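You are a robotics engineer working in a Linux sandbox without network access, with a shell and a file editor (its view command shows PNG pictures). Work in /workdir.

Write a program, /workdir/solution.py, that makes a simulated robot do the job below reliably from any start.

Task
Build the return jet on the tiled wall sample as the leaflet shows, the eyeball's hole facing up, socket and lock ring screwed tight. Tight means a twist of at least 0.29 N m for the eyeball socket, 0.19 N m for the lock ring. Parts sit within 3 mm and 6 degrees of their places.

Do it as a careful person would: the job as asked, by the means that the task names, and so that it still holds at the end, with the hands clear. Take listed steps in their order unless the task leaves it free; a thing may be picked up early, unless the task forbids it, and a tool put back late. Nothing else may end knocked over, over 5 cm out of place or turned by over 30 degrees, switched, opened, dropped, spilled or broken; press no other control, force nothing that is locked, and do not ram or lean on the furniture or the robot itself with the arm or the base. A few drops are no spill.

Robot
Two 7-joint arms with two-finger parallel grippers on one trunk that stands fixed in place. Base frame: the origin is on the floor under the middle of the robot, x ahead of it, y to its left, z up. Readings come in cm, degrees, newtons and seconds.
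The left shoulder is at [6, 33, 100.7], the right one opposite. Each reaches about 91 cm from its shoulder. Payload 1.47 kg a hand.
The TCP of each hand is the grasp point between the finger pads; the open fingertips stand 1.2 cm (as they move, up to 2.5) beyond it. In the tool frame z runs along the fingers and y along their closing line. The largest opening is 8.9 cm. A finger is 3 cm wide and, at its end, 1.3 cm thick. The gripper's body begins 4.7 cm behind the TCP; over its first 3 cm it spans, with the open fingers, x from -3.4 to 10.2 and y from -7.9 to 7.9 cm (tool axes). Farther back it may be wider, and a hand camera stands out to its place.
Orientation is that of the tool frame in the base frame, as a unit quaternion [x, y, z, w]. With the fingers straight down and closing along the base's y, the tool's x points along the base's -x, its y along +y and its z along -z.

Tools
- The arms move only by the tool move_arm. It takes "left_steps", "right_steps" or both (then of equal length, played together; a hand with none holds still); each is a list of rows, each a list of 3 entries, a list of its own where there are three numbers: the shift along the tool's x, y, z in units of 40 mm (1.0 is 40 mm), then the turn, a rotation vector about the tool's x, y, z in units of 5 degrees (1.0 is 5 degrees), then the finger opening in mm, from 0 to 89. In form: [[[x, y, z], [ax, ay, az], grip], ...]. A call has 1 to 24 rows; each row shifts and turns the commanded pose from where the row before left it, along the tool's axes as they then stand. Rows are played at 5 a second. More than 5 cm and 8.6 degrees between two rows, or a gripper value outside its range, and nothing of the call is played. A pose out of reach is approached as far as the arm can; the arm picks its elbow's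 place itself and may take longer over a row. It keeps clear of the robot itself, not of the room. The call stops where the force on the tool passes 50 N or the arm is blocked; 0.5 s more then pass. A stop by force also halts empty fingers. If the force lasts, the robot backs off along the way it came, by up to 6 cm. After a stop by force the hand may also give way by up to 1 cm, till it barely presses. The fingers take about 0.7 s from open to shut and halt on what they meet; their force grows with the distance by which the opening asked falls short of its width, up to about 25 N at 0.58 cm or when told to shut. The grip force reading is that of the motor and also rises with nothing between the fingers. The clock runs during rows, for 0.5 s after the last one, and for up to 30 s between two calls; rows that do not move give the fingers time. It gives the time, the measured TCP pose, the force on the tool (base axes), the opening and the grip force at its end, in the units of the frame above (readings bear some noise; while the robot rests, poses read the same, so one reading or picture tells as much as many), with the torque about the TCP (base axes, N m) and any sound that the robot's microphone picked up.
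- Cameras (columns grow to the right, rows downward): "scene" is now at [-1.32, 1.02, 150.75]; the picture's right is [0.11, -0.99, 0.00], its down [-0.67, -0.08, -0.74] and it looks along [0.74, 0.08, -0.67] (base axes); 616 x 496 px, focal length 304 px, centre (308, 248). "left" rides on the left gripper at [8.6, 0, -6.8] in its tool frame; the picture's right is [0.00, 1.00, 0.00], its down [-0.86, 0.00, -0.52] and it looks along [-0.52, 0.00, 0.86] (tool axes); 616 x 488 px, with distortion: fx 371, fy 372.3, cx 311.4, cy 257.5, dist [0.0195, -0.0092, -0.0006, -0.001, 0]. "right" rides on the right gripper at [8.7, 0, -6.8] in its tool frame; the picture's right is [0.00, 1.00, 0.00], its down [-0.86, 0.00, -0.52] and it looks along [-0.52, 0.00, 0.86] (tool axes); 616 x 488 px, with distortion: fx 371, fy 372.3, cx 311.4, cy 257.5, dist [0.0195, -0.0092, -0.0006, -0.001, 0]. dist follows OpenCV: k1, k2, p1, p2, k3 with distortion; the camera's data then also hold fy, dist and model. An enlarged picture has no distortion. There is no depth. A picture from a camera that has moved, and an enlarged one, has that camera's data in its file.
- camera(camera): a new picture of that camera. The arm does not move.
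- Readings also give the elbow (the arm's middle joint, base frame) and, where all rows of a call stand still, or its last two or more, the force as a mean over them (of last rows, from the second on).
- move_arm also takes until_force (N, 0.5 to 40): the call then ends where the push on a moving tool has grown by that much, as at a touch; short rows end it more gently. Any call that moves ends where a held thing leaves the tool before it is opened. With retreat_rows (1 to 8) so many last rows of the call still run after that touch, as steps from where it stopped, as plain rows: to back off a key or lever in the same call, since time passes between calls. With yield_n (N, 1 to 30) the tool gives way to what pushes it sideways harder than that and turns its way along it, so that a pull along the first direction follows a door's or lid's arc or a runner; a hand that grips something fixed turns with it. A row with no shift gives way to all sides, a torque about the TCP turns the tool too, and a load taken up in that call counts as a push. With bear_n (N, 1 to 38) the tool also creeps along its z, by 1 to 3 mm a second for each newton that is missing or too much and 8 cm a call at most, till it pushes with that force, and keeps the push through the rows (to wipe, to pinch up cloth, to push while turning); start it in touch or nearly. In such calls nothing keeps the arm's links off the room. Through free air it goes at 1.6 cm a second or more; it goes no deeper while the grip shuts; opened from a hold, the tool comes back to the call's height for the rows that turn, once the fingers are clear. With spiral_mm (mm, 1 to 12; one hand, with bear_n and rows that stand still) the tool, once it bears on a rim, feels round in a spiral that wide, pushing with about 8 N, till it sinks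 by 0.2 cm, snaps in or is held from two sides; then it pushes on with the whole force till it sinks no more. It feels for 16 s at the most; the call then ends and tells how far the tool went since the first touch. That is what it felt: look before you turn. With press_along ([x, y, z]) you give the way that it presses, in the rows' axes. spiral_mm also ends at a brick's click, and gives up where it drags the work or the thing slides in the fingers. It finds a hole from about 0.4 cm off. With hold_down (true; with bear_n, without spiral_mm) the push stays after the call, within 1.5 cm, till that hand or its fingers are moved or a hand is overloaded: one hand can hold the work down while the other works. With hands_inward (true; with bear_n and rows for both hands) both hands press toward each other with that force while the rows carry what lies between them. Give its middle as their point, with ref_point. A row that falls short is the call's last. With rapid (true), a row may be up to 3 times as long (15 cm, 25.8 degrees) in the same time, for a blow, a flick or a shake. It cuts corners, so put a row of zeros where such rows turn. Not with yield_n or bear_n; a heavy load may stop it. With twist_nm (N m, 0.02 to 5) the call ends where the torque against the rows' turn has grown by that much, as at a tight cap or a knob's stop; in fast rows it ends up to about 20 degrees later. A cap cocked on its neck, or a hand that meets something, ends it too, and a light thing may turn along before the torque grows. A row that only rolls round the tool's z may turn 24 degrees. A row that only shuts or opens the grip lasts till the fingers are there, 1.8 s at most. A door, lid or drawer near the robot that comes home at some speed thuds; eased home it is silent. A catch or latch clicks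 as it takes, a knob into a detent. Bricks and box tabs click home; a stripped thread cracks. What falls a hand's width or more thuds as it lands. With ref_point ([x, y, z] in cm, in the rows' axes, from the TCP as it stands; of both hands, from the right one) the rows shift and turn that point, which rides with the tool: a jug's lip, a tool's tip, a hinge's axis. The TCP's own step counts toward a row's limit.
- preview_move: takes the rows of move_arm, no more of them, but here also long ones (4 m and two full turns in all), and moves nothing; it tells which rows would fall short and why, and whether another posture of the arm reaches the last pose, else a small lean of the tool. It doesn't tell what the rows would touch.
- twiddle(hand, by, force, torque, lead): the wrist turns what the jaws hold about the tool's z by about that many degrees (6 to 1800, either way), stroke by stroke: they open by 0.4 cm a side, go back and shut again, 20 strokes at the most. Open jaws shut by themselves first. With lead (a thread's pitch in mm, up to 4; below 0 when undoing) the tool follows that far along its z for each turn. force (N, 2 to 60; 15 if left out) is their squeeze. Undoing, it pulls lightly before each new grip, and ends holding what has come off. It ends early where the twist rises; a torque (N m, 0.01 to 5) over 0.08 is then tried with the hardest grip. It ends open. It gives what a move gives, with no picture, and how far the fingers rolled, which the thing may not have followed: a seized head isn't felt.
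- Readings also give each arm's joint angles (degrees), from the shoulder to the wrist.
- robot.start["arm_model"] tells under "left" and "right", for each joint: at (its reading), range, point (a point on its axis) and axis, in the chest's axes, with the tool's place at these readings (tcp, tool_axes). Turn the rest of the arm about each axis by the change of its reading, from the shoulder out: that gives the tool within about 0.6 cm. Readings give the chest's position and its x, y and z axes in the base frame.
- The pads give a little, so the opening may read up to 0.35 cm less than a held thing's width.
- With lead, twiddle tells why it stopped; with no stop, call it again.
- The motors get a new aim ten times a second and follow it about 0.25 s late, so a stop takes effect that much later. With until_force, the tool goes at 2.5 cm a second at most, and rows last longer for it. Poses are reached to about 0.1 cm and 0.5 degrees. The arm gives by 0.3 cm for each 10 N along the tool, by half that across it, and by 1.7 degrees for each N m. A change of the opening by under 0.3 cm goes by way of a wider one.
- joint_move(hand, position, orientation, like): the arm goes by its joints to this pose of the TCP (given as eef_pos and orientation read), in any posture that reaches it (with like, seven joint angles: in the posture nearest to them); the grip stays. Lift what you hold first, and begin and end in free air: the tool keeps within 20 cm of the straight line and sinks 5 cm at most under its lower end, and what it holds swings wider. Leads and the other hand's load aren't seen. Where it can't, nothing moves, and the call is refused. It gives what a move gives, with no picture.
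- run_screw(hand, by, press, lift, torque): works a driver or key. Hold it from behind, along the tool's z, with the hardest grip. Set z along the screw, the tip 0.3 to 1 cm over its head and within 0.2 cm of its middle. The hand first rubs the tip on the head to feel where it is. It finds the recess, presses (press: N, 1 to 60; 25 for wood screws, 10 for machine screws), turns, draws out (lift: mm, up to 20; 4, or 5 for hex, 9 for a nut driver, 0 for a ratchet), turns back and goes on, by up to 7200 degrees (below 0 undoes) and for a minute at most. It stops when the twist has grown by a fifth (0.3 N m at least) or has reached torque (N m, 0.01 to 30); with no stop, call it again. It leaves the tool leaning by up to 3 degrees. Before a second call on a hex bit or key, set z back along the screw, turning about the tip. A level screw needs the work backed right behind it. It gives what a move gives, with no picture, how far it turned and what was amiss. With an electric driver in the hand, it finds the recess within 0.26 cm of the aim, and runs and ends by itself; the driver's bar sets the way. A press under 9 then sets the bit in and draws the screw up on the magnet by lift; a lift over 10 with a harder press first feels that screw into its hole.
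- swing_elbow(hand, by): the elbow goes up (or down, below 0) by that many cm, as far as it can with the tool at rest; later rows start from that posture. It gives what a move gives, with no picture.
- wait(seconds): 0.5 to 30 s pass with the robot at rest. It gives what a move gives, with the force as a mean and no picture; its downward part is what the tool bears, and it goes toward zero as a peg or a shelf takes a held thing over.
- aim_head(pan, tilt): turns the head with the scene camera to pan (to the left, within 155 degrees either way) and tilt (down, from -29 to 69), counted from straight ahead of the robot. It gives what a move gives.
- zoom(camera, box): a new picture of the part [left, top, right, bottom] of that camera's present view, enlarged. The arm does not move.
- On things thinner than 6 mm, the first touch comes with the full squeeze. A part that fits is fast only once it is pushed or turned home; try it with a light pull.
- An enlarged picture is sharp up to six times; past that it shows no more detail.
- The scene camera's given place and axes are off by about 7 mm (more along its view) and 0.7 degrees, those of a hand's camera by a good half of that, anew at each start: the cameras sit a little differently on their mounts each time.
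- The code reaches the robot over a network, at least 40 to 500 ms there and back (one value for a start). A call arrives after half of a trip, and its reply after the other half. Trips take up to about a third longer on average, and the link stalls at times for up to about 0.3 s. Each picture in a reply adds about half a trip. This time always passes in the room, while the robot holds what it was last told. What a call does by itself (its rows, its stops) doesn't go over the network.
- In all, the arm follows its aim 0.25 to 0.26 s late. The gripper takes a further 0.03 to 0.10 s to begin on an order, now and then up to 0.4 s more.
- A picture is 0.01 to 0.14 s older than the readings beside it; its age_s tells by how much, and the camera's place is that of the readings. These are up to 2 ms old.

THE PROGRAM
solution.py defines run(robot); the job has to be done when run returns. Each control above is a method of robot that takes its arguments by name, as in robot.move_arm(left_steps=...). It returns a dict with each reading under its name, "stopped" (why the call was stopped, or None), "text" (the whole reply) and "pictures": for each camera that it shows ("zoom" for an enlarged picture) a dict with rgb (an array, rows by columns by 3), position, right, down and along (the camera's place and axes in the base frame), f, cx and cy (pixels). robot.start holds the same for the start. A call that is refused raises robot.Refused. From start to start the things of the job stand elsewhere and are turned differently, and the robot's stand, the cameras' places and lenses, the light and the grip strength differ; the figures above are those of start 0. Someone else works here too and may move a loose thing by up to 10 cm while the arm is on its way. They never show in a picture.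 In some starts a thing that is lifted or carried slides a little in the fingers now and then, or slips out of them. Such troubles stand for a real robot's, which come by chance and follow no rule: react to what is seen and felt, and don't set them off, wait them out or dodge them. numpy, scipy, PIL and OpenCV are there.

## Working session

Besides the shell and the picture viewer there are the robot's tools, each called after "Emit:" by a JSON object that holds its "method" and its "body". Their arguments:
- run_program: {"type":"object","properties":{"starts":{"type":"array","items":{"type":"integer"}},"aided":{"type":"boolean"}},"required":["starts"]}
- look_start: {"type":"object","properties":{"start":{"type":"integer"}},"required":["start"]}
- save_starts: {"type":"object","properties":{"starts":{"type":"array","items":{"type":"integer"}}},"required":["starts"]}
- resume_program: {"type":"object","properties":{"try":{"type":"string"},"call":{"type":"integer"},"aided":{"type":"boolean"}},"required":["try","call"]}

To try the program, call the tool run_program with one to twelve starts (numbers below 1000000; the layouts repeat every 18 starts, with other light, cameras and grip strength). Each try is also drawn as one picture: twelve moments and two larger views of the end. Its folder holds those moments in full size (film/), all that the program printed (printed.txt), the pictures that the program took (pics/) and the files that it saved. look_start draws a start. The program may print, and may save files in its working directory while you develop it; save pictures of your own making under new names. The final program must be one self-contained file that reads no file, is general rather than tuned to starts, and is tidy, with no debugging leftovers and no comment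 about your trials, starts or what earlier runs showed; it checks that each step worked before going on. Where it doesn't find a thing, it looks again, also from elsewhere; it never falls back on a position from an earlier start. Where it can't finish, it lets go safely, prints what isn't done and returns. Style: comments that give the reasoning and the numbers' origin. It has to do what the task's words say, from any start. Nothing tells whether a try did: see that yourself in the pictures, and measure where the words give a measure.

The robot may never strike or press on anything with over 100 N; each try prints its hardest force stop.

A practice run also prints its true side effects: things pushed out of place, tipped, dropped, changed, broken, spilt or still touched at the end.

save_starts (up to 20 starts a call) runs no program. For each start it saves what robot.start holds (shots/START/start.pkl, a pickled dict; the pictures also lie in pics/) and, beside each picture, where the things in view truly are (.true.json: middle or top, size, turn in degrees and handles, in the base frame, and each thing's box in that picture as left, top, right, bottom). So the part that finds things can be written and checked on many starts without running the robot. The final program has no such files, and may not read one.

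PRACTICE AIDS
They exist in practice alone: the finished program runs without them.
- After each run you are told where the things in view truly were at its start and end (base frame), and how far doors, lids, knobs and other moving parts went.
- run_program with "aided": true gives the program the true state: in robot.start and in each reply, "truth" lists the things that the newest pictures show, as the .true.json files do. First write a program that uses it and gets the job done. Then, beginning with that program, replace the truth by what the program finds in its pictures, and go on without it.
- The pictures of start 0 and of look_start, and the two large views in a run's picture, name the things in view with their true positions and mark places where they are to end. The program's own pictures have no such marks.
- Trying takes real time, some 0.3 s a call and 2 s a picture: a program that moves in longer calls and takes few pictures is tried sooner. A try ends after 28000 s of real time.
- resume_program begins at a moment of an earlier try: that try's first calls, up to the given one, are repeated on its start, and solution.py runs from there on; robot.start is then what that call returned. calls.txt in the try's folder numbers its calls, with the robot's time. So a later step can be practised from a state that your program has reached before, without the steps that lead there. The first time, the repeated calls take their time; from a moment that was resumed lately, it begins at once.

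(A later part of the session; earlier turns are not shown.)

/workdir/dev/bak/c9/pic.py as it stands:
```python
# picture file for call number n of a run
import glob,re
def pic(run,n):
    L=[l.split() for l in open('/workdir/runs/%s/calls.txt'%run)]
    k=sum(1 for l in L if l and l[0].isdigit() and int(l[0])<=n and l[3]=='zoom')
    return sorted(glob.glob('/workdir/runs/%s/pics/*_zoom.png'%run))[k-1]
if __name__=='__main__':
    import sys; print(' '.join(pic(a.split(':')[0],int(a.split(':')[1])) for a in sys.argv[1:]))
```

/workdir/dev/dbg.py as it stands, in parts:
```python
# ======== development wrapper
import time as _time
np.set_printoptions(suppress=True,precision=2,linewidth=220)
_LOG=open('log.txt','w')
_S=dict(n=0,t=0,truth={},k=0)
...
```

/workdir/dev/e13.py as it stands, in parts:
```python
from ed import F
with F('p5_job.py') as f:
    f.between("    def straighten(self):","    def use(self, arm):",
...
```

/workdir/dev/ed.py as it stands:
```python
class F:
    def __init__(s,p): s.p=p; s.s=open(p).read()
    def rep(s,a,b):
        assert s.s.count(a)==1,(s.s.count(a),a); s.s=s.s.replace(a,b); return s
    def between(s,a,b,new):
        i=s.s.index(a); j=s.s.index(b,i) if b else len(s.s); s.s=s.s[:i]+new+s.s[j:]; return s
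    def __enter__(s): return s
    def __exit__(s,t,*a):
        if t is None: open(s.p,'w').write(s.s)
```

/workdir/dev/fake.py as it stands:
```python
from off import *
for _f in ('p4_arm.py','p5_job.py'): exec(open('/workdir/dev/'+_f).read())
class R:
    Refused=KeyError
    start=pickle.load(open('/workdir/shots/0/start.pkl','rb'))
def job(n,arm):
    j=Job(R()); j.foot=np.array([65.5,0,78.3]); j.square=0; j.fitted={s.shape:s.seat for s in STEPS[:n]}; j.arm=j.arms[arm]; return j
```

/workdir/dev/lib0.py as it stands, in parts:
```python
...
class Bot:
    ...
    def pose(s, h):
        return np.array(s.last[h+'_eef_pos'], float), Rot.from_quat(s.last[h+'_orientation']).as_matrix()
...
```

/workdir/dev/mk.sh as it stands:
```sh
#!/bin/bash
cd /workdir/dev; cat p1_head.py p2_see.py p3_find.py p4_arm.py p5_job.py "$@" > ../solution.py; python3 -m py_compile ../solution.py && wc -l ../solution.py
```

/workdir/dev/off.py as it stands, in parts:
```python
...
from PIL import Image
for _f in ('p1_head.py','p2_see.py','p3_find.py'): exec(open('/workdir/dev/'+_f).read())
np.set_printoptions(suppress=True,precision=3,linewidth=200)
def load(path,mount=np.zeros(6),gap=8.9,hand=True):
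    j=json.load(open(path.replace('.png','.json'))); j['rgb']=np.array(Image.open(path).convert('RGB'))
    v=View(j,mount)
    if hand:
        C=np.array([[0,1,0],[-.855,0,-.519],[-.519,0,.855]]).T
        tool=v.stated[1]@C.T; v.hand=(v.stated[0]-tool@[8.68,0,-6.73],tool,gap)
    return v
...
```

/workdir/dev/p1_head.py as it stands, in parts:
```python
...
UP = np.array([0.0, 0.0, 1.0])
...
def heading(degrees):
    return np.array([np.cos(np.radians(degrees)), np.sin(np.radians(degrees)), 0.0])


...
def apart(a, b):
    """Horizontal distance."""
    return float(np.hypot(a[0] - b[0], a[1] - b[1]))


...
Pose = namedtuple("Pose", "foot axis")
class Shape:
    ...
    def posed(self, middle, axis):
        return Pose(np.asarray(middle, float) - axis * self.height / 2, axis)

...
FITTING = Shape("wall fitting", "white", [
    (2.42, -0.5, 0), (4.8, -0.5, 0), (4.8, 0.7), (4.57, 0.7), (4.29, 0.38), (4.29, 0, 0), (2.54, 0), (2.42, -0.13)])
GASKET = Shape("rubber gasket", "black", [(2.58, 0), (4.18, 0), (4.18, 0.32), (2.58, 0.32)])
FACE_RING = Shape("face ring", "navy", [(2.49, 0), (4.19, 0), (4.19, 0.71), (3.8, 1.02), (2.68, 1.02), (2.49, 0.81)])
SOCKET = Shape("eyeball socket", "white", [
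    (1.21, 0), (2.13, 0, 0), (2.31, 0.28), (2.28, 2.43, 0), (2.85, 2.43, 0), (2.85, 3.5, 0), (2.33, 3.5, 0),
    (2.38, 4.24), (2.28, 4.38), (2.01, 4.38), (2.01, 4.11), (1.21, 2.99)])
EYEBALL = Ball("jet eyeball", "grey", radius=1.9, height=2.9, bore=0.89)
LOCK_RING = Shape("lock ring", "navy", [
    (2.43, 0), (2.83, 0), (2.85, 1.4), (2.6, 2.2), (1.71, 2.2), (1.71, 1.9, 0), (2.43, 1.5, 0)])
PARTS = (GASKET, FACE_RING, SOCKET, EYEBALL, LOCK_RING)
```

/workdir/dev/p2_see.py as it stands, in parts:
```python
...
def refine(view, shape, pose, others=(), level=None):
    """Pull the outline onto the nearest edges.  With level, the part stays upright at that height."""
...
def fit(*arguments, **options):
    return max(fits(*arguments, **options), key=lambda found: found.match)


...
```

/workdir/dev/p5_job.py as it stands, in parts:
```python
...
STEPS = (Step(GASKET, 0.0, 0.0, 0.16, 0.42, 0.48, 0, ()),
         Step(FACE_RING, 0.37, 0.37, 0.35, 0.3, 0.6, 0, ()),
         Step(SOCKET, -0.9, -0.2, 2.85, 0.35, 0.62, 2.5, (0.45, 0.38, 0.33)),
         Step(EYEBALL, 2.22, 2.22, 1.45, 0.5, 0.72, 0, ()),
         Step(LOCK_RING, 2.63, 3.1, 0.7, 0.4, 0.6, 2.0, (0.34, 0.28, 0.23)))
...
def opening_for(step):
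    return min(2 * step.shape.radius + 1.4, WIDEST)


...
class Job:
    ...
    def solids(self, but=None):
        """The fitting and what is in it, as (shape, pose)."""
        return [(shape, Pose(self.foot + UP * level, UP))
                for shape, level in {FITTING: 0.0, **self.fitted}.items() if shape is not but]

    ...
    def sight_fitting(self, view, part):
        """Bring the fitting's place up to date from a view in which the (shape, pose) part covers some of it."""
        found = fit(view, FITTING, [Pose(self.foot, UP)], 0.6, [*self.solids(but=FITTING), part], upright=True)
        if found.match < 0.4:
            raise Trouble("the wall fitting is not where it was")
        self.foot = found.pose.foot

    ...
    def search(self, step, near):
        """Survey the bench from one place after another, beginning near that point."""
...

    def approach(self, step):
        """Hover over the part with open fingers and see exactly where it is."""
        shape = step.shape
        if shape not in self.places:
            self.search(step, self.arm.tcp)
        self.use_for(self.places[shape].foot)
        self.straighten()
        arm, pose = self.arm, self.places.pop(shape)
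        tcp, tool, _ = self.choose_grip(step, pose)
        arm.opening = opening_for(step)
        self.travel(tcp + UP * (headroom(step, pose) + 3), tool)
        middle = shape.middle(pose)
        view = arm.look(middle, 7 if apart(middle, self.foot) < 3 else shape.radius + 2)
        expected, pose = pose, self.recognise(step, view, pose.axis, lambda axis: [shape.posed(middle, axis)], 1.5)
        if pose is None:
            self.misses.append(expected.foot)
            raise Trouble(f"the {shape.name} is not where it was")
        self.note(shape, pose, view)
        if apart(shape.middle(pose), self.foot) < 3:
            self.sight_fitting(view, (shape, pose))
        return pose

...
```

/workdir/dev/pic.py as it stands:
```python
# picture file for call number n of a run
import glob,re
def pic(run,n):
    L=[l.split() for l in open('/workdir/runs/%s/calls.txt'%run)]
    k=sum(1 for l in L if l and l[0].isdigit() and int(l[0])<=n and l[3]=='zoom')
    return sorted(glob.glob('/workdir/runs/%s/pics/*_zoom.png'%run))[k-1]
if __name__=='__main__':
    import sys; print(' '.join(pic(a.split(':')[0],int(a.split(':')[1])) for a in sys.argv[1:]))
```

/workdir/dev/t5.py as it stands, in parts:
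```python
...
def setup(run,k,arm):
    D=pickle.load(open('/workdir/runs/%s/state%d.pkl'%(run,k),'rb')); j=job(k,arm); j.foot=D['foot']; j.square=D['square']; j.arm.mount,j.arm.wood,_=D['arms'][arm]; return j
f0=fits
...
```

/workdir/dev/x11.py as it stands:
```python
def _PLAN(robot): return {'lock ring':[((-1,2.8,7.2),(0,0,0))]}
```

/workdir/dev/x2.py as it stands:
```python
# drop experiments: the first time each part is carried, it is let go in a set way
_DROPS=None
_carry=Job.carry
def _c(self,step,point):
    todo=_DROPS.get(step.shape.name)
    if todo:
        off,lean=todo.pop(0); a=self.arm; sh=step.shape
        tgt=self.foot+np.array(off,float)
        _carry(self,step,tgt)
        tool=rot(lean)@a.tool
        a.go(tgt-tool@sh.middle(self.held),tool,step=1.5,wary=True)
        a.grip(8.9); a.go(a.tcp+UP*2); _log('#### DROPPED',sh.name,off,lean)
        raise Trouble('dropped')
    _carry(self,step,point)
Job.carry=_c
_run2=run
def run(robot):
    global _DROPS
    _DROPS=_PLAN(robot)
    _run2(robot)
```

```bash
cd /workdir/dev; cat > t16.py <<'E'
from fake import *
from pic import pic
import re,sys
N={p.name:p for p in PARTS}
def cases(run):
    L=open('/workdir/runs/%s/log.txt'%run).read().splitlines()
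    step=None; arm=None; gap=8.9; part=None
    for l in L:
        w=l.split()
        m=re.search(r'=== install (.*)',l)
        if m: step=[s for s in STEPS if s.shape.name==m.group(1).strip()][0]
        m=re.search(r' (approach|insert|find_fitting|pick) .*(left|right)',l)
        if m: mode=m.group(1); arm=m.group(2); part=None
        m=re.search(r'gap ([\d.]+)',l)
        if m: gap=float(m.group(1))
        m=re.search(r'fit (.*) n\d+ ([\d.]+) mid \[(.*?)\] foot z \S+ tilt (\S+)',l)
        if m and step and m.group(1)==step.shape.name and float(m.group(4))<6: part=step.shape.posed(np.array(m.group(3).split(),float),UP)
        m=re.search(r'(fit|low) wall fitting n1 ([\d.]+)',l)
        if m and step and mode in('approach','insert') and part is not None:
            yield int(w[0]),step,mode,gap if mode=='insert' else opening_for(step),part,float(m.group(2))
if __name__=='__main__':
  for run in sys.argv[1:]:
    for n,step,mode,gap,part,old in cases(run):
        D=pickle.load(open('/workdir/runs/%s/state%d.pkl'%(run,STEPS.index(step)),'rb'))
        best=None
        for k in (0,1):
            v=load(pic(run,n),D['arms'][k][0],gap)
            others=[(s.shape,Pose(D['foot']+UP*s.seat,UP)) for s in STEPS[:STEPS.index(step)]]+[(step.shape,part)]
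            q=refine(v,step.shape,part,others[:-1])
            d=np.linalg.norm(q.pose.foot-part.foot)-q.match
            if best is None or d<best[0]: best=d,v,others
        _,v,others=best
        t=time.time()
        a=fit(v,FITTING,[Pose(D['foot'],UP)],0.6,others,upright=True)
        t1=time.time()
        b=refine(v,FITTING,Pose(D['foot'],UP),others,D['foot'][2])
        t2=time.time()
        c=max((refine(v,FITTING,Pose(D['foot']+[x,y,0],UP),others,D['foot'][2]) for x,y in product((-.25,0,.25),repeat=2)),key=lambda f:f.match)
        print(run,n,step.shape.name[:6],mode[:3],'old %.2f'%old,*['%.2f %.2f'%(f.match,apart(f.pose.foot,[65.5,0])) for f in (a,b,c)],'t %.2f %.2f'%(t1-t,t2-t1),'<<<' if c.match>min(a.match,b.match)+0.08 else '',flush=True)
E
(python3 t16.py 050_start1 049_start73 049_start79 049_start80 049_start72 049_start74 049_start75 049_start76 > /tmp/a.txt &  python3 t16.py 050_start2 050_start3 050_start4 049_start77 049_start78 049_start81 049_start82 049_start83 > /tmp/b.txt; wait); cat /tmp/a.txt /tmp/b.txt | wc -l; head -5 /tmp/a.txt; grep -h '<<<' /tmp/a.txt /tmp/b.txt; cat /tmp/a.txt /tmp/b.txt | sort -k11,11n | head -8;  cat /tmp/a.txt /tmp/b.txt | sort -k12,12nr | head -8
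```

```text
200
050_start1 68 rubber ins old 0.90 0.90 0.08 0.90 0.08 0.90 0.08 t 0.14 0.09 
050_start1 80 rubber app old 0.93 0.93 0.10 0.93 0.10 0.94 0.10 t 0.09 0.06 
050_start1 102 face r ins old 0.92 0.92 0.05 0.92 0.05 0.92 0.05 t 0.11 0.07 
050_start1 113 face r app old 0.87 0.87 0.08 0.88 0.08 0.88 0.08 t 0.09 0.06 
050_start1 132 eyebal ins old 0.41 0.41 0.22 0.88 0.01 0.88 0.01 t 0.11 0.08 <<<
050_start1 132 eyebal ins old 0.41 0.41 0.22 0.88 0.01 0.88 0.01 t 0.11 0.08 <<<
049_start73 239 lock r app old 0.87 0.87 0.01 0.87 0.01 0.87 0.01 t 0.17 0.12 
049_start74 167 jet ey app old 0.92 0.93 0.01 0.93 0.01 0.93 0.01 t 0.16 0.10 
049_start74 199 lock r ins old 0.84 0.84 0.01 0.85 0.01 0.85 0.01 t 0.16 0.11 
049_start76 223 lock r ins old 0.92 0.92 0.01 0.91 0.01 0.91 0.01 t 0.17 0.15 
049_start78 172 jet ey ins old 0.86 0.85 0.01 0.84 0.01 0.84 0.01 t 0.14 0.10 
049_start80 189 lock r ins old 0.91 0.91 0.01 0.91 0.01 0.91 0.01 t 0.15 0.12 
050_start3 252 lock r app old 0.87 0.87 0.01 0.87 0.01 0.87 0.01 t 0.18 0.13 
049_start72 194 lock r app old 0.94 0.95 0.03 0.95 0.02 0.95 0.02 t 0.17 0.11 
049_start75 222 lock r app old 0.97 0.96 0.09 0.97 0.09 0.97 0.09 t 0.16 0.12 
049_start83 176 jet ey app old 0.97 0.97 0.03 0.97 0.03 0.97 0.03 t 0.16 0.11 
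049_start83 220 lock r app old 0.97 0.97 0.05 0.97 0.05 0.97 0.05 t 0.19 0.12 
049_start72 213 lock r app old 0.96 0.96 0.02 0.96 0.02 0.96 0.02 t 0.16 0.12 
049_start79 191 jet ey ins old 0.96 0.96 0.05 0.96 0.05 0.96 0.05 t 0.15 0.11 
049_start82 252 lock r app old 0.96 0.96 0.08 0.96 0.08 0.96 0.08 t 0.16 0.12 
049_start83 158 jet ey ins old 0.96 0.96 0.02 0.96 0.02 0.96 0.02 t 0.18 0.11 
049_start83 237 lock r app old 0.96 0.96 0.06 0.96 0.06 0.96 0.06 t 0.20 0.11 
```

```bash
cd /workdir/dev; cat /tmp/a.txt /tmp/b.txt | awk '$7<0.8' ; grep -n -A16 "insert face ring" ../runs/049_start73/log.txt | cut -c1-170;  grep -n -A22 "insert eyeball socket" ../runs/049_start79/log.txt | head -12| cut -c1-170
```

```text
050_start1 132 eyebal ins old 0.41 0.41 0.22 0.88 0.01 0.88 0.01 t 0.11 0.08 <<<
049_start73 107 face r ins old 0.61 0.89 0.12 0.90 0.12 0.90 0.12 t 0.12 0.08 
049_start79 106 face r ins old 0.79 0.79 0.07 0.80 0.07 0.80 0.07 t 0.12 0.08 
049_start79 108 face r ins old 0.61 0.78 0.05 0.78 0.05 0.78 0.05 t 0.12 0.08 
049_start79 133 eyebal ins old 0.75 0.75 0.03 0.75 0.03 0.75 0.03 t 0.16 0.11 
049_start80 75 rubber app old 0.87 0.70 0.22 0.70 0.22 0.71 0.22 t 0.10 0.07 
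049_start80 105 face r app old 0.65 0.66 0.07 0.65 0.07 0.65 0.07 t 0.10 0.07 
050_start2 131 eyebal ins old 0.80 0.79 0.01 0.79 0.01 0.79 0.01 t 0.15 0.09 
049_start77 108 face r ins old 0.77 0.77 0.12 0.76 0.12 0.76 0.12 t 0.12 0.08 
049_start78 205 lock r ins old 0.79 0.79 0.03 0.79 0.03 0.79 0.03 t 0.18 0.12 
83: 103  157.5 insert face ring left 
84- 107  165.4       fit face ring n1 0.86 mid [65.43 -0.17 82.55] foot z 82.04 tilt 0.5 TRUE [65.6, -0.2, 82.5] z[81.9, 83.1] tilt 1
85- 107  165.4     held [-1.24  0.05  1.56] skew 30.1 gap 8.33
86- 107  165.4       fit wall fitting n1 0.61 mid [65.19  0.08 78.67] foot z 78.32 tilt 0.0 
87- 109  168.0       fit face ring n1 0.89 mid [65.16  0.04 80.43] foot z 79.92 tilt 0.2 TRUE [65.3, 0.0, 80.4] z[79.8, 81.0] tilt 0
88- 109  168.0     held [-1.24  0.05  1.54] skew 30.3 gap 8.33
89- 110  170.7     stop move_arm stopped in row 9 (left hand): the force on the tool changed by as much as was asked; the commanded pose now li
90- 110  170.7     letgo [0.03 0.03 0.73]
91- 111  171.7 approach face ring left [ 27.  37.   2. 105.  -7.   8.   6.]
92- 111  171.7     grip [65.19  0.08 80.17] roll 0 lean 0.2 room -0.09
93- 115  175.9       fit face ring n1 0.88 mid [65.24  0.11 79.29] foot z 78.78 tilt 0.1 TRUE [65.3, 0.1, 79.3] z[78.7, 79.8] tilt 0
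94- 115  175.9       fit face ring n1 0.70 mid [65.24  0.11 79.06] foot z 79.57 tilt 179.7 TRUE [65.3, 0.1, 79.3] z[78.7, 79.8] tilt 0
95- 115  175.9       fit wall fitting n1 0.85 mid [65.43  0.01 78.67] foot z 78.32 tilt 0.0 
96- 115  175.9 === install eyeball socket
97- 115  175.9 approach eyeball socket left [26. 49.  5. 65. -4. 66.  2.]
98- 118  183.1     grip [ 58.26 -20.82  78.66] roll -0 lean 0.0 room 3.27
99- 121  188.3       fit eyeball socket n1 0.92 mid [ 58.31 -20.9   76.26] foot z 74.07 tilt 0.3 TRUE [58.3, -20.9, 76.2] z[74.0, 78.4] tilt 0
110: 128  228.4 insert eyeball socket right 
111- 133  239.9       fit eyeball socket n1 0.92 mid [65.69  0.03 83.41] foot z 81.22 tilt 0.1 TRUE [65.7, 0.0, 83.3] z[81.1, 85.6] tilt 0
112- 133  239.9     held [0.01 0.01 4.62] skew 0.4 gap 5.67
113- 133  239.9       fit wall fitting n1 0.75 mid [65.52 -0.02 78.66] foot z 78.31 tilt 0.0 
114- 134  242.7     stop move_arm stopped in row 1 (right hand): the force on the tool changed by as much as was asked; the commanded pose now l
115- 134  242.7 !! TROUBLE a move stopped in row 1 (right hand): the force on the tool changed by as much as was asked ([9.1, -15.6, -7.9, 118.3, -2.2, 77.1, 2.1], [11.3,
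116- 134  242.7 recover eyeball socket right 
117- 134  242.7 find_fitting  right [  11.   56.   33.   61.  -28.   71. -138.]
118- 138  250.2       fit wall fitting n1 0.49 mid [65.52 -0.03 78.66] foot z 78.31 tilt 0.0 
119: 138  250.2 insert eyeball socket right 
120- 141  257.2       fit eyeball socket n1 0.88 mid [65.5   0.   83.31] foot z 81.12 tilt 0.4 TRUE [65.5, 0.0, 83.2] z[81.0, 85.5] tilt 0
121- 141  257.2     held [ 0.07 -0.04  4.69] skew 0.5 gap 5.67
```

```bash
cd /workdir/dev; python3 - <<'E'
from ed import F
with F('p5_job.py') as f:
    f.rep("""        found = fit(view, FITTING, [Pose(self.foot, UP)], 0.6, [*self.solids(but=FITTING), part], upright=True)
        if found.match < 0.4:
""","""        others = [*self.solids(but=FITTING), part]
        # The rim's edges are 0.25 apart and an outline can settle on the wrong one, so it starts from all round.
        found = max((refine(view, FITTING, Pose(self.foot + [x, y, 0], UP), others, self.foot[2])
                     for x, y in product((-0.5, -0.25, 0, 0.25, 0.5), repeat=2) if np.hypot(x, y) < 0.51),
                    key=lambda f: f.match)
        if found.match < 0.4:
""")
E
cat > t17.py <<'E'
from t16 import *
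rng=np.random.default_rng(0)
for run in sys.argv[1:]:
    for n,step,mode,gap,part,old in cases(run):
        D=pickle.load(open('/workdir/runs/%s/state%d.pkl'%(run,STEPS.index(step)),'rb'))
        best=None
        for k in (0,1):
            v=load(pic(run,n),D['arms'][k][0],gap)
            others=[(s.shape,Pose(D['foot']+UP*s.seat,UP)) for s in STEPS[:STEPS.index(step)]]+[(step.shape,part)]
            q=refine(v,step.shape,part,others[:-1])
            d=np.linalg.norm(q.pose.foot-part.foot)-q.match
            if best is None or d<best[0]: best=d,v,others
        _,v,others=best
        ref=refine(v,FITTING,Pose(D['foot'],UP),others,D['foot'][2])
        j=job(STEPS.index(step),0); out=[]
        for r in (0.15,0.35,0.55):
            j.foot=ref.pose.foot+r*heading(rng.uniform(0,360))
            a=fit(v,FITTING,[Pose(j.foot,UP)],0.6,others,upright=True)
            t=time.time()
            try: j.sight_fitting(v,(step.shape,part)); e=apart(j.foot,ref.pose.foot)
            except Trouble: e=9
            out+=[apart(a.pose.foot,ref.pose.foot),e]
        print(run,n,step.shape.name[:4],mode[:3],*['%.2f'%o for o in out],'t %.2f'%(time.time()-t),'<<<' if max(out)>0.06 else '',flush=True)
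E
(python3 t17.py 050_start1 049_start73 049_start79 049_start80 049_start72  > /tmp/a.txt &  python3 t17.py 050_start2 049_start77 049_start78 049_start81 049_start82 > /tmp/b.txt; wait); cat /tmp/a.txt /tmp/b.txt | wc -l; head -3 /tmp/a.txt; grep -h '<<<' /tmp/a.txt /tmp/b.txt
```

```text
125
050_start1 68 rubb ins 0.00 0.00 0.00 0.00 0.00 0.00 t 0.91 
050_start1 80 rubb app 0.00 0.00 0.00 0.00 0.00 0.25 t 0.96 <<<
050_start1 102 face ins 0.25 0.00 0.00 0.00 0.53 0.00 t 0.97 <<<
050_start1 80 rubb app 0.00 0.00 0.00 0.00 0.00 0.25 t 0.96 <<<
050_start1 102 face ins 0.25 0.00 0.00 0.00 0.53 0.00 t 0.97 <<<
050_start1 132 eyeb ins 0.00 0.00 0.24 0.00 0.29 0.00 t 1.22 <<<
050_start1 141 eyeb ins 0.00 0.00 0.00 0.00 0.24 0.66 t 1.28 <<<
050_start1 153 eyeb app 0.00 0.00 0.00 0.00 0.26 0.00 t 1.15 <<<
050_start1 170 eyeb app 0.00 0.00 0.00 0.00 0.00 0.25 t 1.19 <<<
050_start1 231 lock ins 0.00 0.26 0.00 0.00 0.00 0.00 t 1.43 <<<
050_start1 245 lock app 0.00 0.00 0.00 0.00 0.00 0.24 t 1.56 <<<
050_start1 260 lock app 0.00 0.00 0.23 0.00 0.00 0.24 t 1.51 <<<
050_start1 280 jet  app 0.00 0.00 0.00 0.00 0.00 9.00 t 1.42 <<<
050_start1 283 lock app 0.00 0.00 0.00 0.00 0.00 0.23 t 1.63 <<<
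050_start1 299 lock app 0.00 0.00 0.24 0.00 0.00 0.24 t 1.65 <<<
049_start73 64 rubb ins 0.00 0.00 0.00 0.00 0.00 9.00 t 0.95 <<<
049_start73 72 rubb app 0.00 0.00 0.00 0.00 0.00 0.24 t 1.01 <<<
049_start73 107 face ins 0.00 0.22 0.16 0.16 0.24 0.01 t 1.09 <<<
049_start73 115 face app 0.00 0.00 0.00 0.00 0.00 9.00 t 1.19 <<<
049_start73 132 eyeb ins 0.00 0.00 0.24 0.00 0.00 0.67 t 1.30 <<<
049_start73 142 eyeb app 0.00 0.00 0.00 0.00 0.00 9.00 t 1.49 <<<
049_start73 156 eyeb app 0.00 0.00 0.00 0.00 0.00 0.26 t 1.42 <<<
049_start73 171 jet  ins 0.00 0.00 0.00 0.00 0.00 0.24 t 1.38 <<<
049_start73 182 jet  app 0.00 0.00 0.00 0.00 0.00 0.24 t 1.50 <<<
049_start73 214 lock ins 0.00 0.00 0.00 0.00 0.00 0.26 t 1.57 <<<
049_start79 106 face ins 0.28 0.00 0.00 0.00 0.00 0.03 t 1.03 <<<
049_start79 133 eyeb ins 0.00 0.24 0.14 0.00 0.25 0.24 t 1.25 <<<
049_start79 141 eyeb ins 0.10 0.00 0.27 0.00 0.27 0.25 t 1.34 <<<
049_start79 152 eyeb app 0.00 0.00 0.00 0.00 0.24 0.00 t 1.35 <<<
049_start79 175 eyeb app 0.00 0.00 0.00 0.00 0.00 0.25 t 1.27 <<<
049_start79 191 jet  ins 0.00 0.00 0.00 0.00 0.00 0.64 t 1.36 <<<
049_start79 199 jet  app 0.00 0.00 0.00 0.00 0.26 0.00 t 1.48 <<<
049_start79 217 lock ins 0.00 0.00 0.43 0.00 0.25 0.22 t 1.45 <<<
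049_start79 227 lock app 0.00 0.00 0.00 0.00 0.00 0.29 t 1.52 <<<
049_start79 241 lock app 0.00 0.00 0.00 0.00 0.25 0.00 t 1.52 <<<
049_start80 75 rubb app 0.00 0.00 0.00 0.00 0.00 9.00 t 0.90 <<<
049_start80 122 eyeb ins 0.00 0.00 0.26 0.00 0.26 0.24 t 1.28 <<<
049_start80 135 eyeb app 0.00 0.00 0.00 0.00 0.25 0.25 t 1.26 <<<
049_start80 150 eyeb app 0.00 0.24 0.00 0.00 0.25 0.25 t 1.66 <<<
049_start80 165 jet  ins 0.00 0.00 0.00 0.00 0.23 0.25 t 1.46 <<<
049_start80 173 jet  app 0.00 0.00 0.00 0.00 0.00 0.24 t 1.32 <<<
049_start80 189 lock ins 0.00 0.00 0.42 0.00 0.00 9.00 t 1.50 <<<
049_start80 200 lock app 0.00 0.22 0.00 0.00 0.00 0.25 t 1.86 <<<
049_start80 218 lock app 0.00 0.00 0.00 0.00 0.00 0.23 t 1.54 <<<
049_start72 64 rubb ins 0.00 0.00 0.00 0.00 0.00 9.00 t 0.94 <<<
049_start72 92 face ins 0.22 0.00 0.15 0.00 0.00 0.24 t 1.03 <<<
049_start72 101 face app 0.00 0.00 0.00 0.00 0.00 0.24 t 1.18 <<<
049_start72 118 eyeb ins 0.00 0.00 0.00 0.00 0.23 0.23 t 1.20 <<<
049_start72 128 eyeb app 0.00 0.24 0.00 0.00 0.00 0.25 t 1.37 <<<
049_start72 154 jet  ins 0.00 0.00 0.00 0.00 0.00 0.25 t 1.42 <<<
049_start72 168 jet  app 0.00 0.00 0.00 0.00 0.00 0.24 t 1.17 <<<
049_start72 184 lock ins 0.00 0.00 0.00 0.00 0.25 0.26 t 1.30 <<<
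049_start72 213 lock app 0.00 0.00 0.00 0.00 0.25 0.00 t 1.54 <<<
050_start2 80 rubb app 0.00 0.00 0.00 0.00 0.00 0.25 t 1.13 <<<
050_start2 131 eyeb ins 0.00 0.00 0.29 0.00 0.43 0.01 t 1.27 <<<
050_start2 156 eyeb app 0.00 0.00 0.00 0.00 0.19 0.00 t 1.21 <<<
050_start2 219 lock ins 0.20 0.27 0.00 0.00 0.34 9.00 t 1.55 <<<
050_start2 233 lock app 0.00 0.00 0.18 0.00 0.00 0.01 t 1.86 <<<
050_start2 246 lock app 0.00 0.00 0.00 0.00 0.00 0.25 t 1.48 <<<
050_start2 267 jet  app 0.00 0.00 0.00 0.00 0.00 9.00 t 1.42 <<<
050_start2 269 lock app 0.00 0.00 0.00 0.00 0.00 9.00 t 1.54 <<<
050_start2 286 lock app 0.00 0.00 0.00 0.00 0.24 0.26 t 1.56 <<<
049_start77 65 rubb ins 0.00 0.00 0.00 0.00 0.00 9.00 t 1.01 <<<
049_start77 138 eyeb ins 0.00 0.00 0.00 0.00 0.00 0.24 t 1.27 <<<
049_start77 149 eyeb app 0.00 0.00 0.00 0.00 0.00 0.23 t 1.18 <<<
049_start77 163 eyeb app 0.00 0.00 0.00 0.00 0.00 0.45 t 1.25 <<<
049_start77 178 jet  ins 0.00 0.00 0.00 0.00 0.23 0.26 t 1.42 <<<
049_start77 187 jet  app 0.00 0.00 0.00 0.00 0.00 0.24 t 1.46 <<<
049_start77 219 lock ins 0.00 0.00 0.00 0.00 0.00 0.26 t 1.56 <<<
049_start77 230 lock app 0.00 0.00 0.00 0.00 0.00 0.25 t 1.55 <<<
049_start77 246 lock app 0.00 0.00 0.00 0.00 0.16 0.00 t 1.64 <<<
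049_start78 106 face ins 0.00 0.00 0.55 0.00 0.00 0.00 t 0.94 <<<
049_start78 132 eyeb ins 0.00 0.00 0.25 0.00 0.45 0.00 t 1.19 <<<
049_start78 143 eyeb app 0.00 0.00 0.00 0.00 0.25 0.00 t 1.34 <<<
049_start78 157 eyeb app 0.00 0.25 0.00 0.00 0.00 0.25 t 1.33 <<<
049_start78 172 jet  ins 0.00 0.00 0.00 0.00 0.25 9.00 t 1.30 <<<
049_start78 205 lock ins 0.00 0.00 0.00 0.00 0.27 0.69 t 1.47 <<<
049_start78 218 lock app 0.00 0.00 0.00 0.00 0.00 9.00 t 1.56 <<<
049_start78 231 lock app 0.00 0.00 0.00 0.00 0.26 0.01 t 1.40 <<<
049_start81 64 rubb ins 0.00 0.00 0.00 0.00 0.00 9.00 t 0.94 <<<
049_start81 125 face app 0.00 0.00 0.23 0.00 0.23 0.00 t 1.14 <<<
049_start81 142 eyeb ins 0.00 0.00 0.00 0.00 0.46 9.00 t 1.22 <<<
049_start81 150 eyeb app 0.00 0.00 0.00 0.00 0.00 0.44 t 1.17 <<<
049_start81 177 jet  ins 0.00 0.00 0.00 0.00 0.25 0.25 t 1.33 <<<
049_start81 186 jet  app 0.00 0.00 0.00 0.00 0.00 0.24 t 1.48 <<<
049_start81 221 lock ins 0.00 0.00 0.00 0.00 0.00 0.26 t 1.58 <<<
049_start81 232 lock app 0.00 0.00 0.00 0.00 0.25 0.25 t 1.48 <<<
049_start81 247 lock app 0.00 0.00 0.00 0.00 0.25 0.24 t 1.87 <<<
049_start82 66 rubb ins 0.00 0.00 0.00 0.00 0.00 9.00 t 0.87 <<<
049_start82 100 face ins 0.00 0.00 0.00 0.01 0.00 9.00 t 1.17 <<<
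049_start82 111 face app 0.00 0.00 0.00 0.00 0.00 0.24 t 1.15 <<<
049_start82 198 jet  ins 0.00 0.00 0.00 0.00 0.00 0.26 t 1.43 <<<
049_start82 207 jet  app 0.00 0.00 0.00 0.00 0.00 0.26 t 1.51 <<<
049_start82 241 lock ins 0.00 0.00 0.00 0.00 0.00 0.24 t 1.54 <<<
049_start82 252 lock app 0.00 0.25 0.00 0.00 0.00 0.25 t 1.58 <<<
049_start82 268 lock app 0.00 0.00 0.00 0.00 0.25 0.00 t 1.52 <<<
```

```bash
cd /workdir/dev; python3 - <<'E'
from ed import F
with F('p5_job.py') as f:
    f.rep("""        # The rim's edges are 0.25 apart and an outline can settle on the wrong one, so it starts from all round.
        found = max((refine(view, FITTING, Pose(self.foot + [x, y, 0], UP), others, self.foot[2])
                     for x, y in product((-0.5, -0.25, 0, 0.25, 0.5), repeat=2) if np.hypot(x, y) < 0.51),
                    key=lambda f: f.match)
""","""        found = fit(view, FITTING, [Pose(self.foot, UP)], 0.6, others, upright=True)
        # The rim's three edges are 0.25 apart, and the outline may have settled one or two of them off.
        for _ in range(2):
            if found.match < 0.8:
                starts = [self.foot, *(found.pose.foot + 0.25 * heading(way) for way in range(0, 360, 30))]
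                found = max(found, *(refine(view, FITTING, Pose(foot, UP), others, foot[2]) for foot in starts),
                            key=lambda f: f.match)
""")
E
sed -i "s/if max(out)>0.06/if max(out[1::2])>0.06/" t17.py
(python3 t17.py 050_start1 049_start73 049_start79 049_start80 049_start72 049_start74 049_start75 049_start76 > /tmp/a.txt &  python3 t17.py 050_start2 050_start3 050_start4 049_start77 049_start78 049_start81 049_start82 049_start83 > /tmp/b.txt; wait); cat /tmp/a.txt /tmp/b.txt | wc -l; grep -h '<<<' /tmp/a.txt /tmp/b.txt; cat /tmp/a.txt /tmp/b.txt | awk '{for(i=5;i<=10;i++) if($i>0.06) c[i]++} END{for(i=5;i<=10;i++) printf "%d ", c[i]}'
```

```text
200
050_start3 157 eyeb app 0.00 0.00 0.00 0.00 0.27 0.44 t 2.63 <<<
7 0 32 0 58 1 
```

```bash
cd /workdir/dev; cat > t18.py <<'E'
import re,glob,numpy as np
rows={}
for f in glob.glob('/workdir/runs/049*/log.txt')+glob.glob('/workdir/runs/050*/log.txt'):
    for l in open(f):
        m=re.search(r'^\s*(\d+).*fit (.*) n\d+ ([\d.]+) mid \[(.*?)\] foot z (\S+) tilt (\S+) TRUE \[(.*?)\] z\[(.*?),(.*?)\] tilt (\S+)',l)
        if m:
            k=(f.split('/')[3],int(m.group(1)),m.group(2)); r=(float(m.group(3)),np.array(m.group(4).split(),float),np.array(m.group(7).split(','),float),float(m.group(6)),float(m.group(10)))
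            if k not in rows or r[0]>rows[k][0]: rows[k]=r
by={}
for k,(q,a,b,t,T) in rows.items():
    e=np.hypot(*(a-b)[:2]); by.setdefault(k[2],[]).append((e,abs(a[2]-b[2]),q))
    if (e>0.22 or abs(a[2]-b[2])>0.3) and b[2]>78.3: print(k,q,(a-b).round(2),t,T)
for n,v in by.items(): v=np.array(v); print(n,len(v),'xy p50/p95',np.percentile(v[:,0],[50,95]).round(2),'z',np.percentile(v[:,1],[50,95]).round(2),'match p5',np.percentile(v[:,2],5).round(2))
E
python3 t18.py
```

```text
('049_start80', 75, 'rubber gasket') 0.64 [ 0.18 -0.13  0.17] 1.7 0.0
eyeball socket 118 xy p50/p95 [0.05 0.09] z [0.02 0.08] match p5 0.83
jet eyeball 128 xy p50/p95 [0.05 0.1 ] z [0.04 0.13] match p5 0.81
lock ring 150 xy p50/p95 [0.07 0.13] z [0.03 0.08] match p5 0.77
rubber gasket 97 xy p50/p95 [0.09 0.17] z [0.04 0.15] match p5 0.65
face ring 104 xy p50/p95 [0.1  0.17] z [0.04 0.18] match p5 0.82
```

```bash
cd /workdir/dev; ./mk.sh dbg.py x2.py x11.py
```

```text
1557 ../solution.py
```

Emit:
{"method": "run_program", "body": {"starts": [36,53,67,500002], "aided": true}}

```text
start 36: the program ran to its end; ended at 737 s after 336 calls; force stops 0; side effects: none; picture: runs/051_start36/film.png
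truly, at the start (base frame, cm): rubber gasket middle [61.4, 23.7, 75.9], turned -72.0 degrees; face ring middle [82.7, 23.5, 74.5], turned -96.0 degrees; jet eyeball middle [66.1, -15.9, 75.4], turned -114.0 degrees; eyeball socket middle [62.7, -24.5, 76.2], turned -103.0 degrees; lock ring middle [74.3, -15.3, 75.1], turned -94.0 degrees; tiled wall sample middle [65.5, 0.0, 76.5], turned -90.0 degrees; gasket rest middle [61.4, 23.7, 74.8], turned -72.0 degrees
truly, at the end (base frame, cm): rubber gasket middle [65.3, -0.1, 78.5], turned -91.0 degrees; face ring middle [65.4, 0.0, 79.2], turned -117.0 degrees; jet eyeball middle [65.4, 0.0, 81.9], turned -107.0 degrees; eyeball socket middle [65.4, 0.0, 79.6], turned 51.0 degrees; lock ring middle [65.4, 0.0, 82.0], turned 178.0 degrees; gasket rest middle [61.4, 23.7, 74.8], turned -72.0 degrees
The rubber gasket is in place.
The face ring is in place.
The eyeball socket is in place and holds 0.45 N m.
Looking again: the jet eyeball is not where it was.
The jet eyeball is in place.
Looking again: dropped.
The jet eyeball is in place.
Looking again: the left hand does not get to [58.3 -7.  95.3].
The lock ring is in place and holds 0.34 N m.
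The eyeball's hole faces up, 0.2 degrees off.

start 53: the program ran to its end; ended at 640 s after 294 calls; force stops 0; side effects: none; picture: runs/051_start53/film.png
truly, at the start (base frame, cm): rubber gasket middle [61.4, 23.4, 75.9], turned -95.0 degrees; face ring middle [74.7, 21.4, 74.5], turned -110.0 degrees; jet eyeball middle [67.3, -17.4, 75.4], turned -107.0 degrees; eyeball socket middle [53.7, -21.9, 76.2], turned -96.0 degrees; lock ring middle [71.4, -28.2, 75.1], turned -106.0 degrees; tiled wall sample middle [65.5, 0.0, 76.5], turned -90.0 degrees; gasket rest middle [61.4, 23.4, 74.8], turned -95.0 degrees
truly, at the end (base frame, cm): rubber gasket middle [65.5, 0.1, 78.5], turned -113.0 degrees; face ring middle [65.5, -0.1, 79.2], turned -129.0 degrees; jet eyeball middle [65.5, 0.0, 82.0], turned -92.0 degrees; eyeball socket middle [65.5, 0.0, 79.6], turned 53.0 degrees; lock ring middle [65.5, 0.0, 82.0], turned -180.0 degrees; gasket rest middle [61.4, 23.4, 74.8], turned -95.0 degrees
The rubber gasket is in place.
The face ring is in place.
The eyeball socket is in place and holds 0.45 N m.
The jet eyeball is in place.
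Looking again: dropped.
The jet eyeball is in place.
Looking again: the left hand does not get to [58.6 -7.3 95.3].
The lock ring is in place and holds 0.34 N m.
The eyeball's hole faces up, 0.7 degrees off.

start 67: the program ran to its end; ended at 696 s after 341 calls; force stops 0; side effects: none; picture: runs/051_start67/film.png
truly, at the start (base frame, cm): rubber gasket middle [63.4, 20.0, 75.9], turned -94.0 degrees; face ring middle [75.8, 26.5, 74.5], turned -102.0 degrees; jet eyeball middle [70.1, -25.7, 75.4], turned -100.0 degrees; eyeball socket middle [54.0, -18.4, 76.2], turned -108.0 degrees; lock ring middle [80.2, -20.6, 75.1], turned -88.0 degrees; gasket rest middle [63.4, 20.0, 74.8], turned -94.0 degrees; tiled wall sample middle [65.5, 0.0, 76.5], turned -90.0 degrees
truly, at the end (base frame, cm): rubber gasket middle [65.5, 0.0, 78.5], turned -109.0 degrees; face ring middle [65.4, 0.0, 79.2], turned -127.0 degrees; jet eyeball middle [65.5, 0.0, 81.9], turned -76.0 degrees; eyeball socket middle [65.5, 0.0, 79.6], turned 41.0 degrees; lock ring middle [65.5, 0.0, 82.0], turned -160.0 degrees; gasket rest middle [63.4, 20.0, 74.8], turned -94.0 degrees
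The rubber gasket is in place.
Looking again: the face ring is not where it was.
The face ring is in place.
Looking again: the eyeball socket is not seen in the hand.
The eyeball socket is in place and holds 0.45 N m.
The jet eyeball is in place.
Looking again: dropped.
Looking again: the left hand does not get to [58.4 -7.1 95.3].
The lock ring is in place and holds 0.34 N m.
The eyeball's hole faces up, 1.1 degrees off.

start 500002: the program ran to its end; ended at 641 s after 310 calls; force stops 0; side effects: none; picture: runs/051_start500002/film.png
truly, at the start (base frame, cm): rubber gasket middle [60.6, 21.2, 75.9], turned -100.0 degrees; face ring middle [75.6, 27.7, 74.5], turned -85.0 degrees; jet eyeball middle [68.6, -17.7, 75.4], turned -114.0 degrees; eyeball socket middle [57.9, -17.6, 76.2], turned -100.0 degrees; lock ring middle [73.6, -25.8, 75.1], turned -83.0 degrees; gasket rest middle [60.6, 21.2, 74.8], turned -100.0 degrees; tiled wall sample middle [65.5, 0.0, 76.5], turned -90.0 degrees
truly, at the end (base frame, cm): rubber gasket middle [65.6, 0.1, 78.5], turned -116.0 degrees; face ring middle [65.5, 0.0, 79.2], turned -109.0 degrees; jet eyeball middle [65.5, 0.0, 81.9], turned -101.0 degrees; eyeball socket middle [65.5, 0.0, 79.6], turned 47.0 degrees; lock ring middle [65.5, 0.0, 82.0], turned -160.0 degrees; gasket rest middle [60.6, 21.2, 74.8], turned -100.0 degrees
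The rubber gasket is in place.
The face ring is in place.
The eyeball socket is in place and holds 0.45 N m.
The jet eyeball is in place.
Looking again: dropped.
The jet eyeball is in place.
Looking again: the left hand does not get to [58.6 -7.  83.2].
The lock ring is in place and holds 0.34 N m.
The eyeball's hole faces up, 3.0 degrees off.
```

```bash
cd /workdir/dev; ./mk.sh; cd ..; awk 'length>120{print FILENAME": "FNR": "length}' solution.py; python3 -m pyflakes solution.py 2>&1 | head; python3 - <<'E'
import ast,re
src=open('/workdir/solution.py').read(); T=ast.parse(src)
names=[n.name for n in ast.walk(T) if isinstance(n,(ast.FunctionDef,ast.ClassDef))]+[t.id for n in T.body if isinstance(n,ast.Assign) for t in ast.walk(n.targets[0]) if isinstance(t,ast.Name)]+[a.asname or a.name for n in T.body if isinstance(n,(ast.Import,ast.ImportFrom)) for a in n.names]
print('used once only:',[n for n in names if len(re.findall(r'\b%s\b'%n,src))<2])
print([l for l in src.splitlines() if re.search(r'open\(|truth|pickle|trial|\bruns?\b|start \d',l)])
E
cp solution.py dev/bak/solution_final_a.py; md5sum solution.py
```

```text
1461 ../solution.py
python3.13: No module named pyflakes
used once only: ['PARTS']
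['        contrast in grey levels per pixel, less any contrast that runs the other way."""', '        # A passing rub can end a run, so it goes on till a further one gets nowhere.', 'def run(robot):']
a2320ee3ff353c95e94b1ae4a59442f5  solution.py
```

```bash
cd /workdir/dev; python3 - <<'E'
from ed import F
with F('p1_head.py') as f: f.rep("PARTS = (GASKET, FACE_RING, SOCKET, EYEBALL, LOCK_RING)\n","")
with F('dbg.py') as f: f.rep("import time as _time\n","import time as _time\nPARTS = (GASKET, FACE_RING, SOCKET, EYEBALL, LOCK_RING)\n")
with F('off.py') as f: f.rep("np.set_printoptions","PARTS = (GASKET, FACE_RING, SOCKET, EYEBALL, LOCK_RING)\nnp.set_printoptions")
E
./mk.sh; cp ../solution.py bak/solution_final_a.py; md5sum ../solution.py; sed -n 190,203p ../solution.py
```

```text
1460 ../solution.py
57913a5c81f8bd4e7db88638ef08f445  ../solution.py
    (2.42, -0.5, 0), (4.8, -0.5, 0), (4.8, 0.7), (4.57, 0.7), (4.29, 0.38), (4.29, 0, 0), (2.54, 0), (2.42, -0.13)])
GASKET = Shape("rubber gasket", "black", [(2.58, 0), (4.18, 0), (4.18, 0.32), (2.58, 0.32)])
FACE_RING = Shape("face ring", "navy", [(2.49, 0), (4.19, 0), (4.19, 0.71), (3.8, 1.02), (2.68, 1.02), (2.49, 0.81)])
SOCKET = Shape("eyeball socket", "white", [
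    (1.21, 0), (2.13, 0, 0), (2.31, 0.28), (2.28, 2.43, 0), (2.85, 2.43, 0), (2.85, 3.5, 0), (2.33, 3.5, 0),
    (2.38, 4.24), (2.28, 4.38), (2.01, 4.38), (2.01, 4.11), (1.21, 2.99)])
EYEBALL = Ball("jet eyeball", "grey", radius=1.9, height=2.9, bore=0.89)
LOCK_RING = Shape("lock ring", "navy", [
    (2.43, 0), (2.83, 0), (2.85, 1.4), (2.6, 2.2), (1.71, 2.2), (1.71, 1.9, 0), (2.43, 1.5, 0)])


# ---------------------------------------------------------------- pictures and outline fitting

def tip_depth(gap):
```

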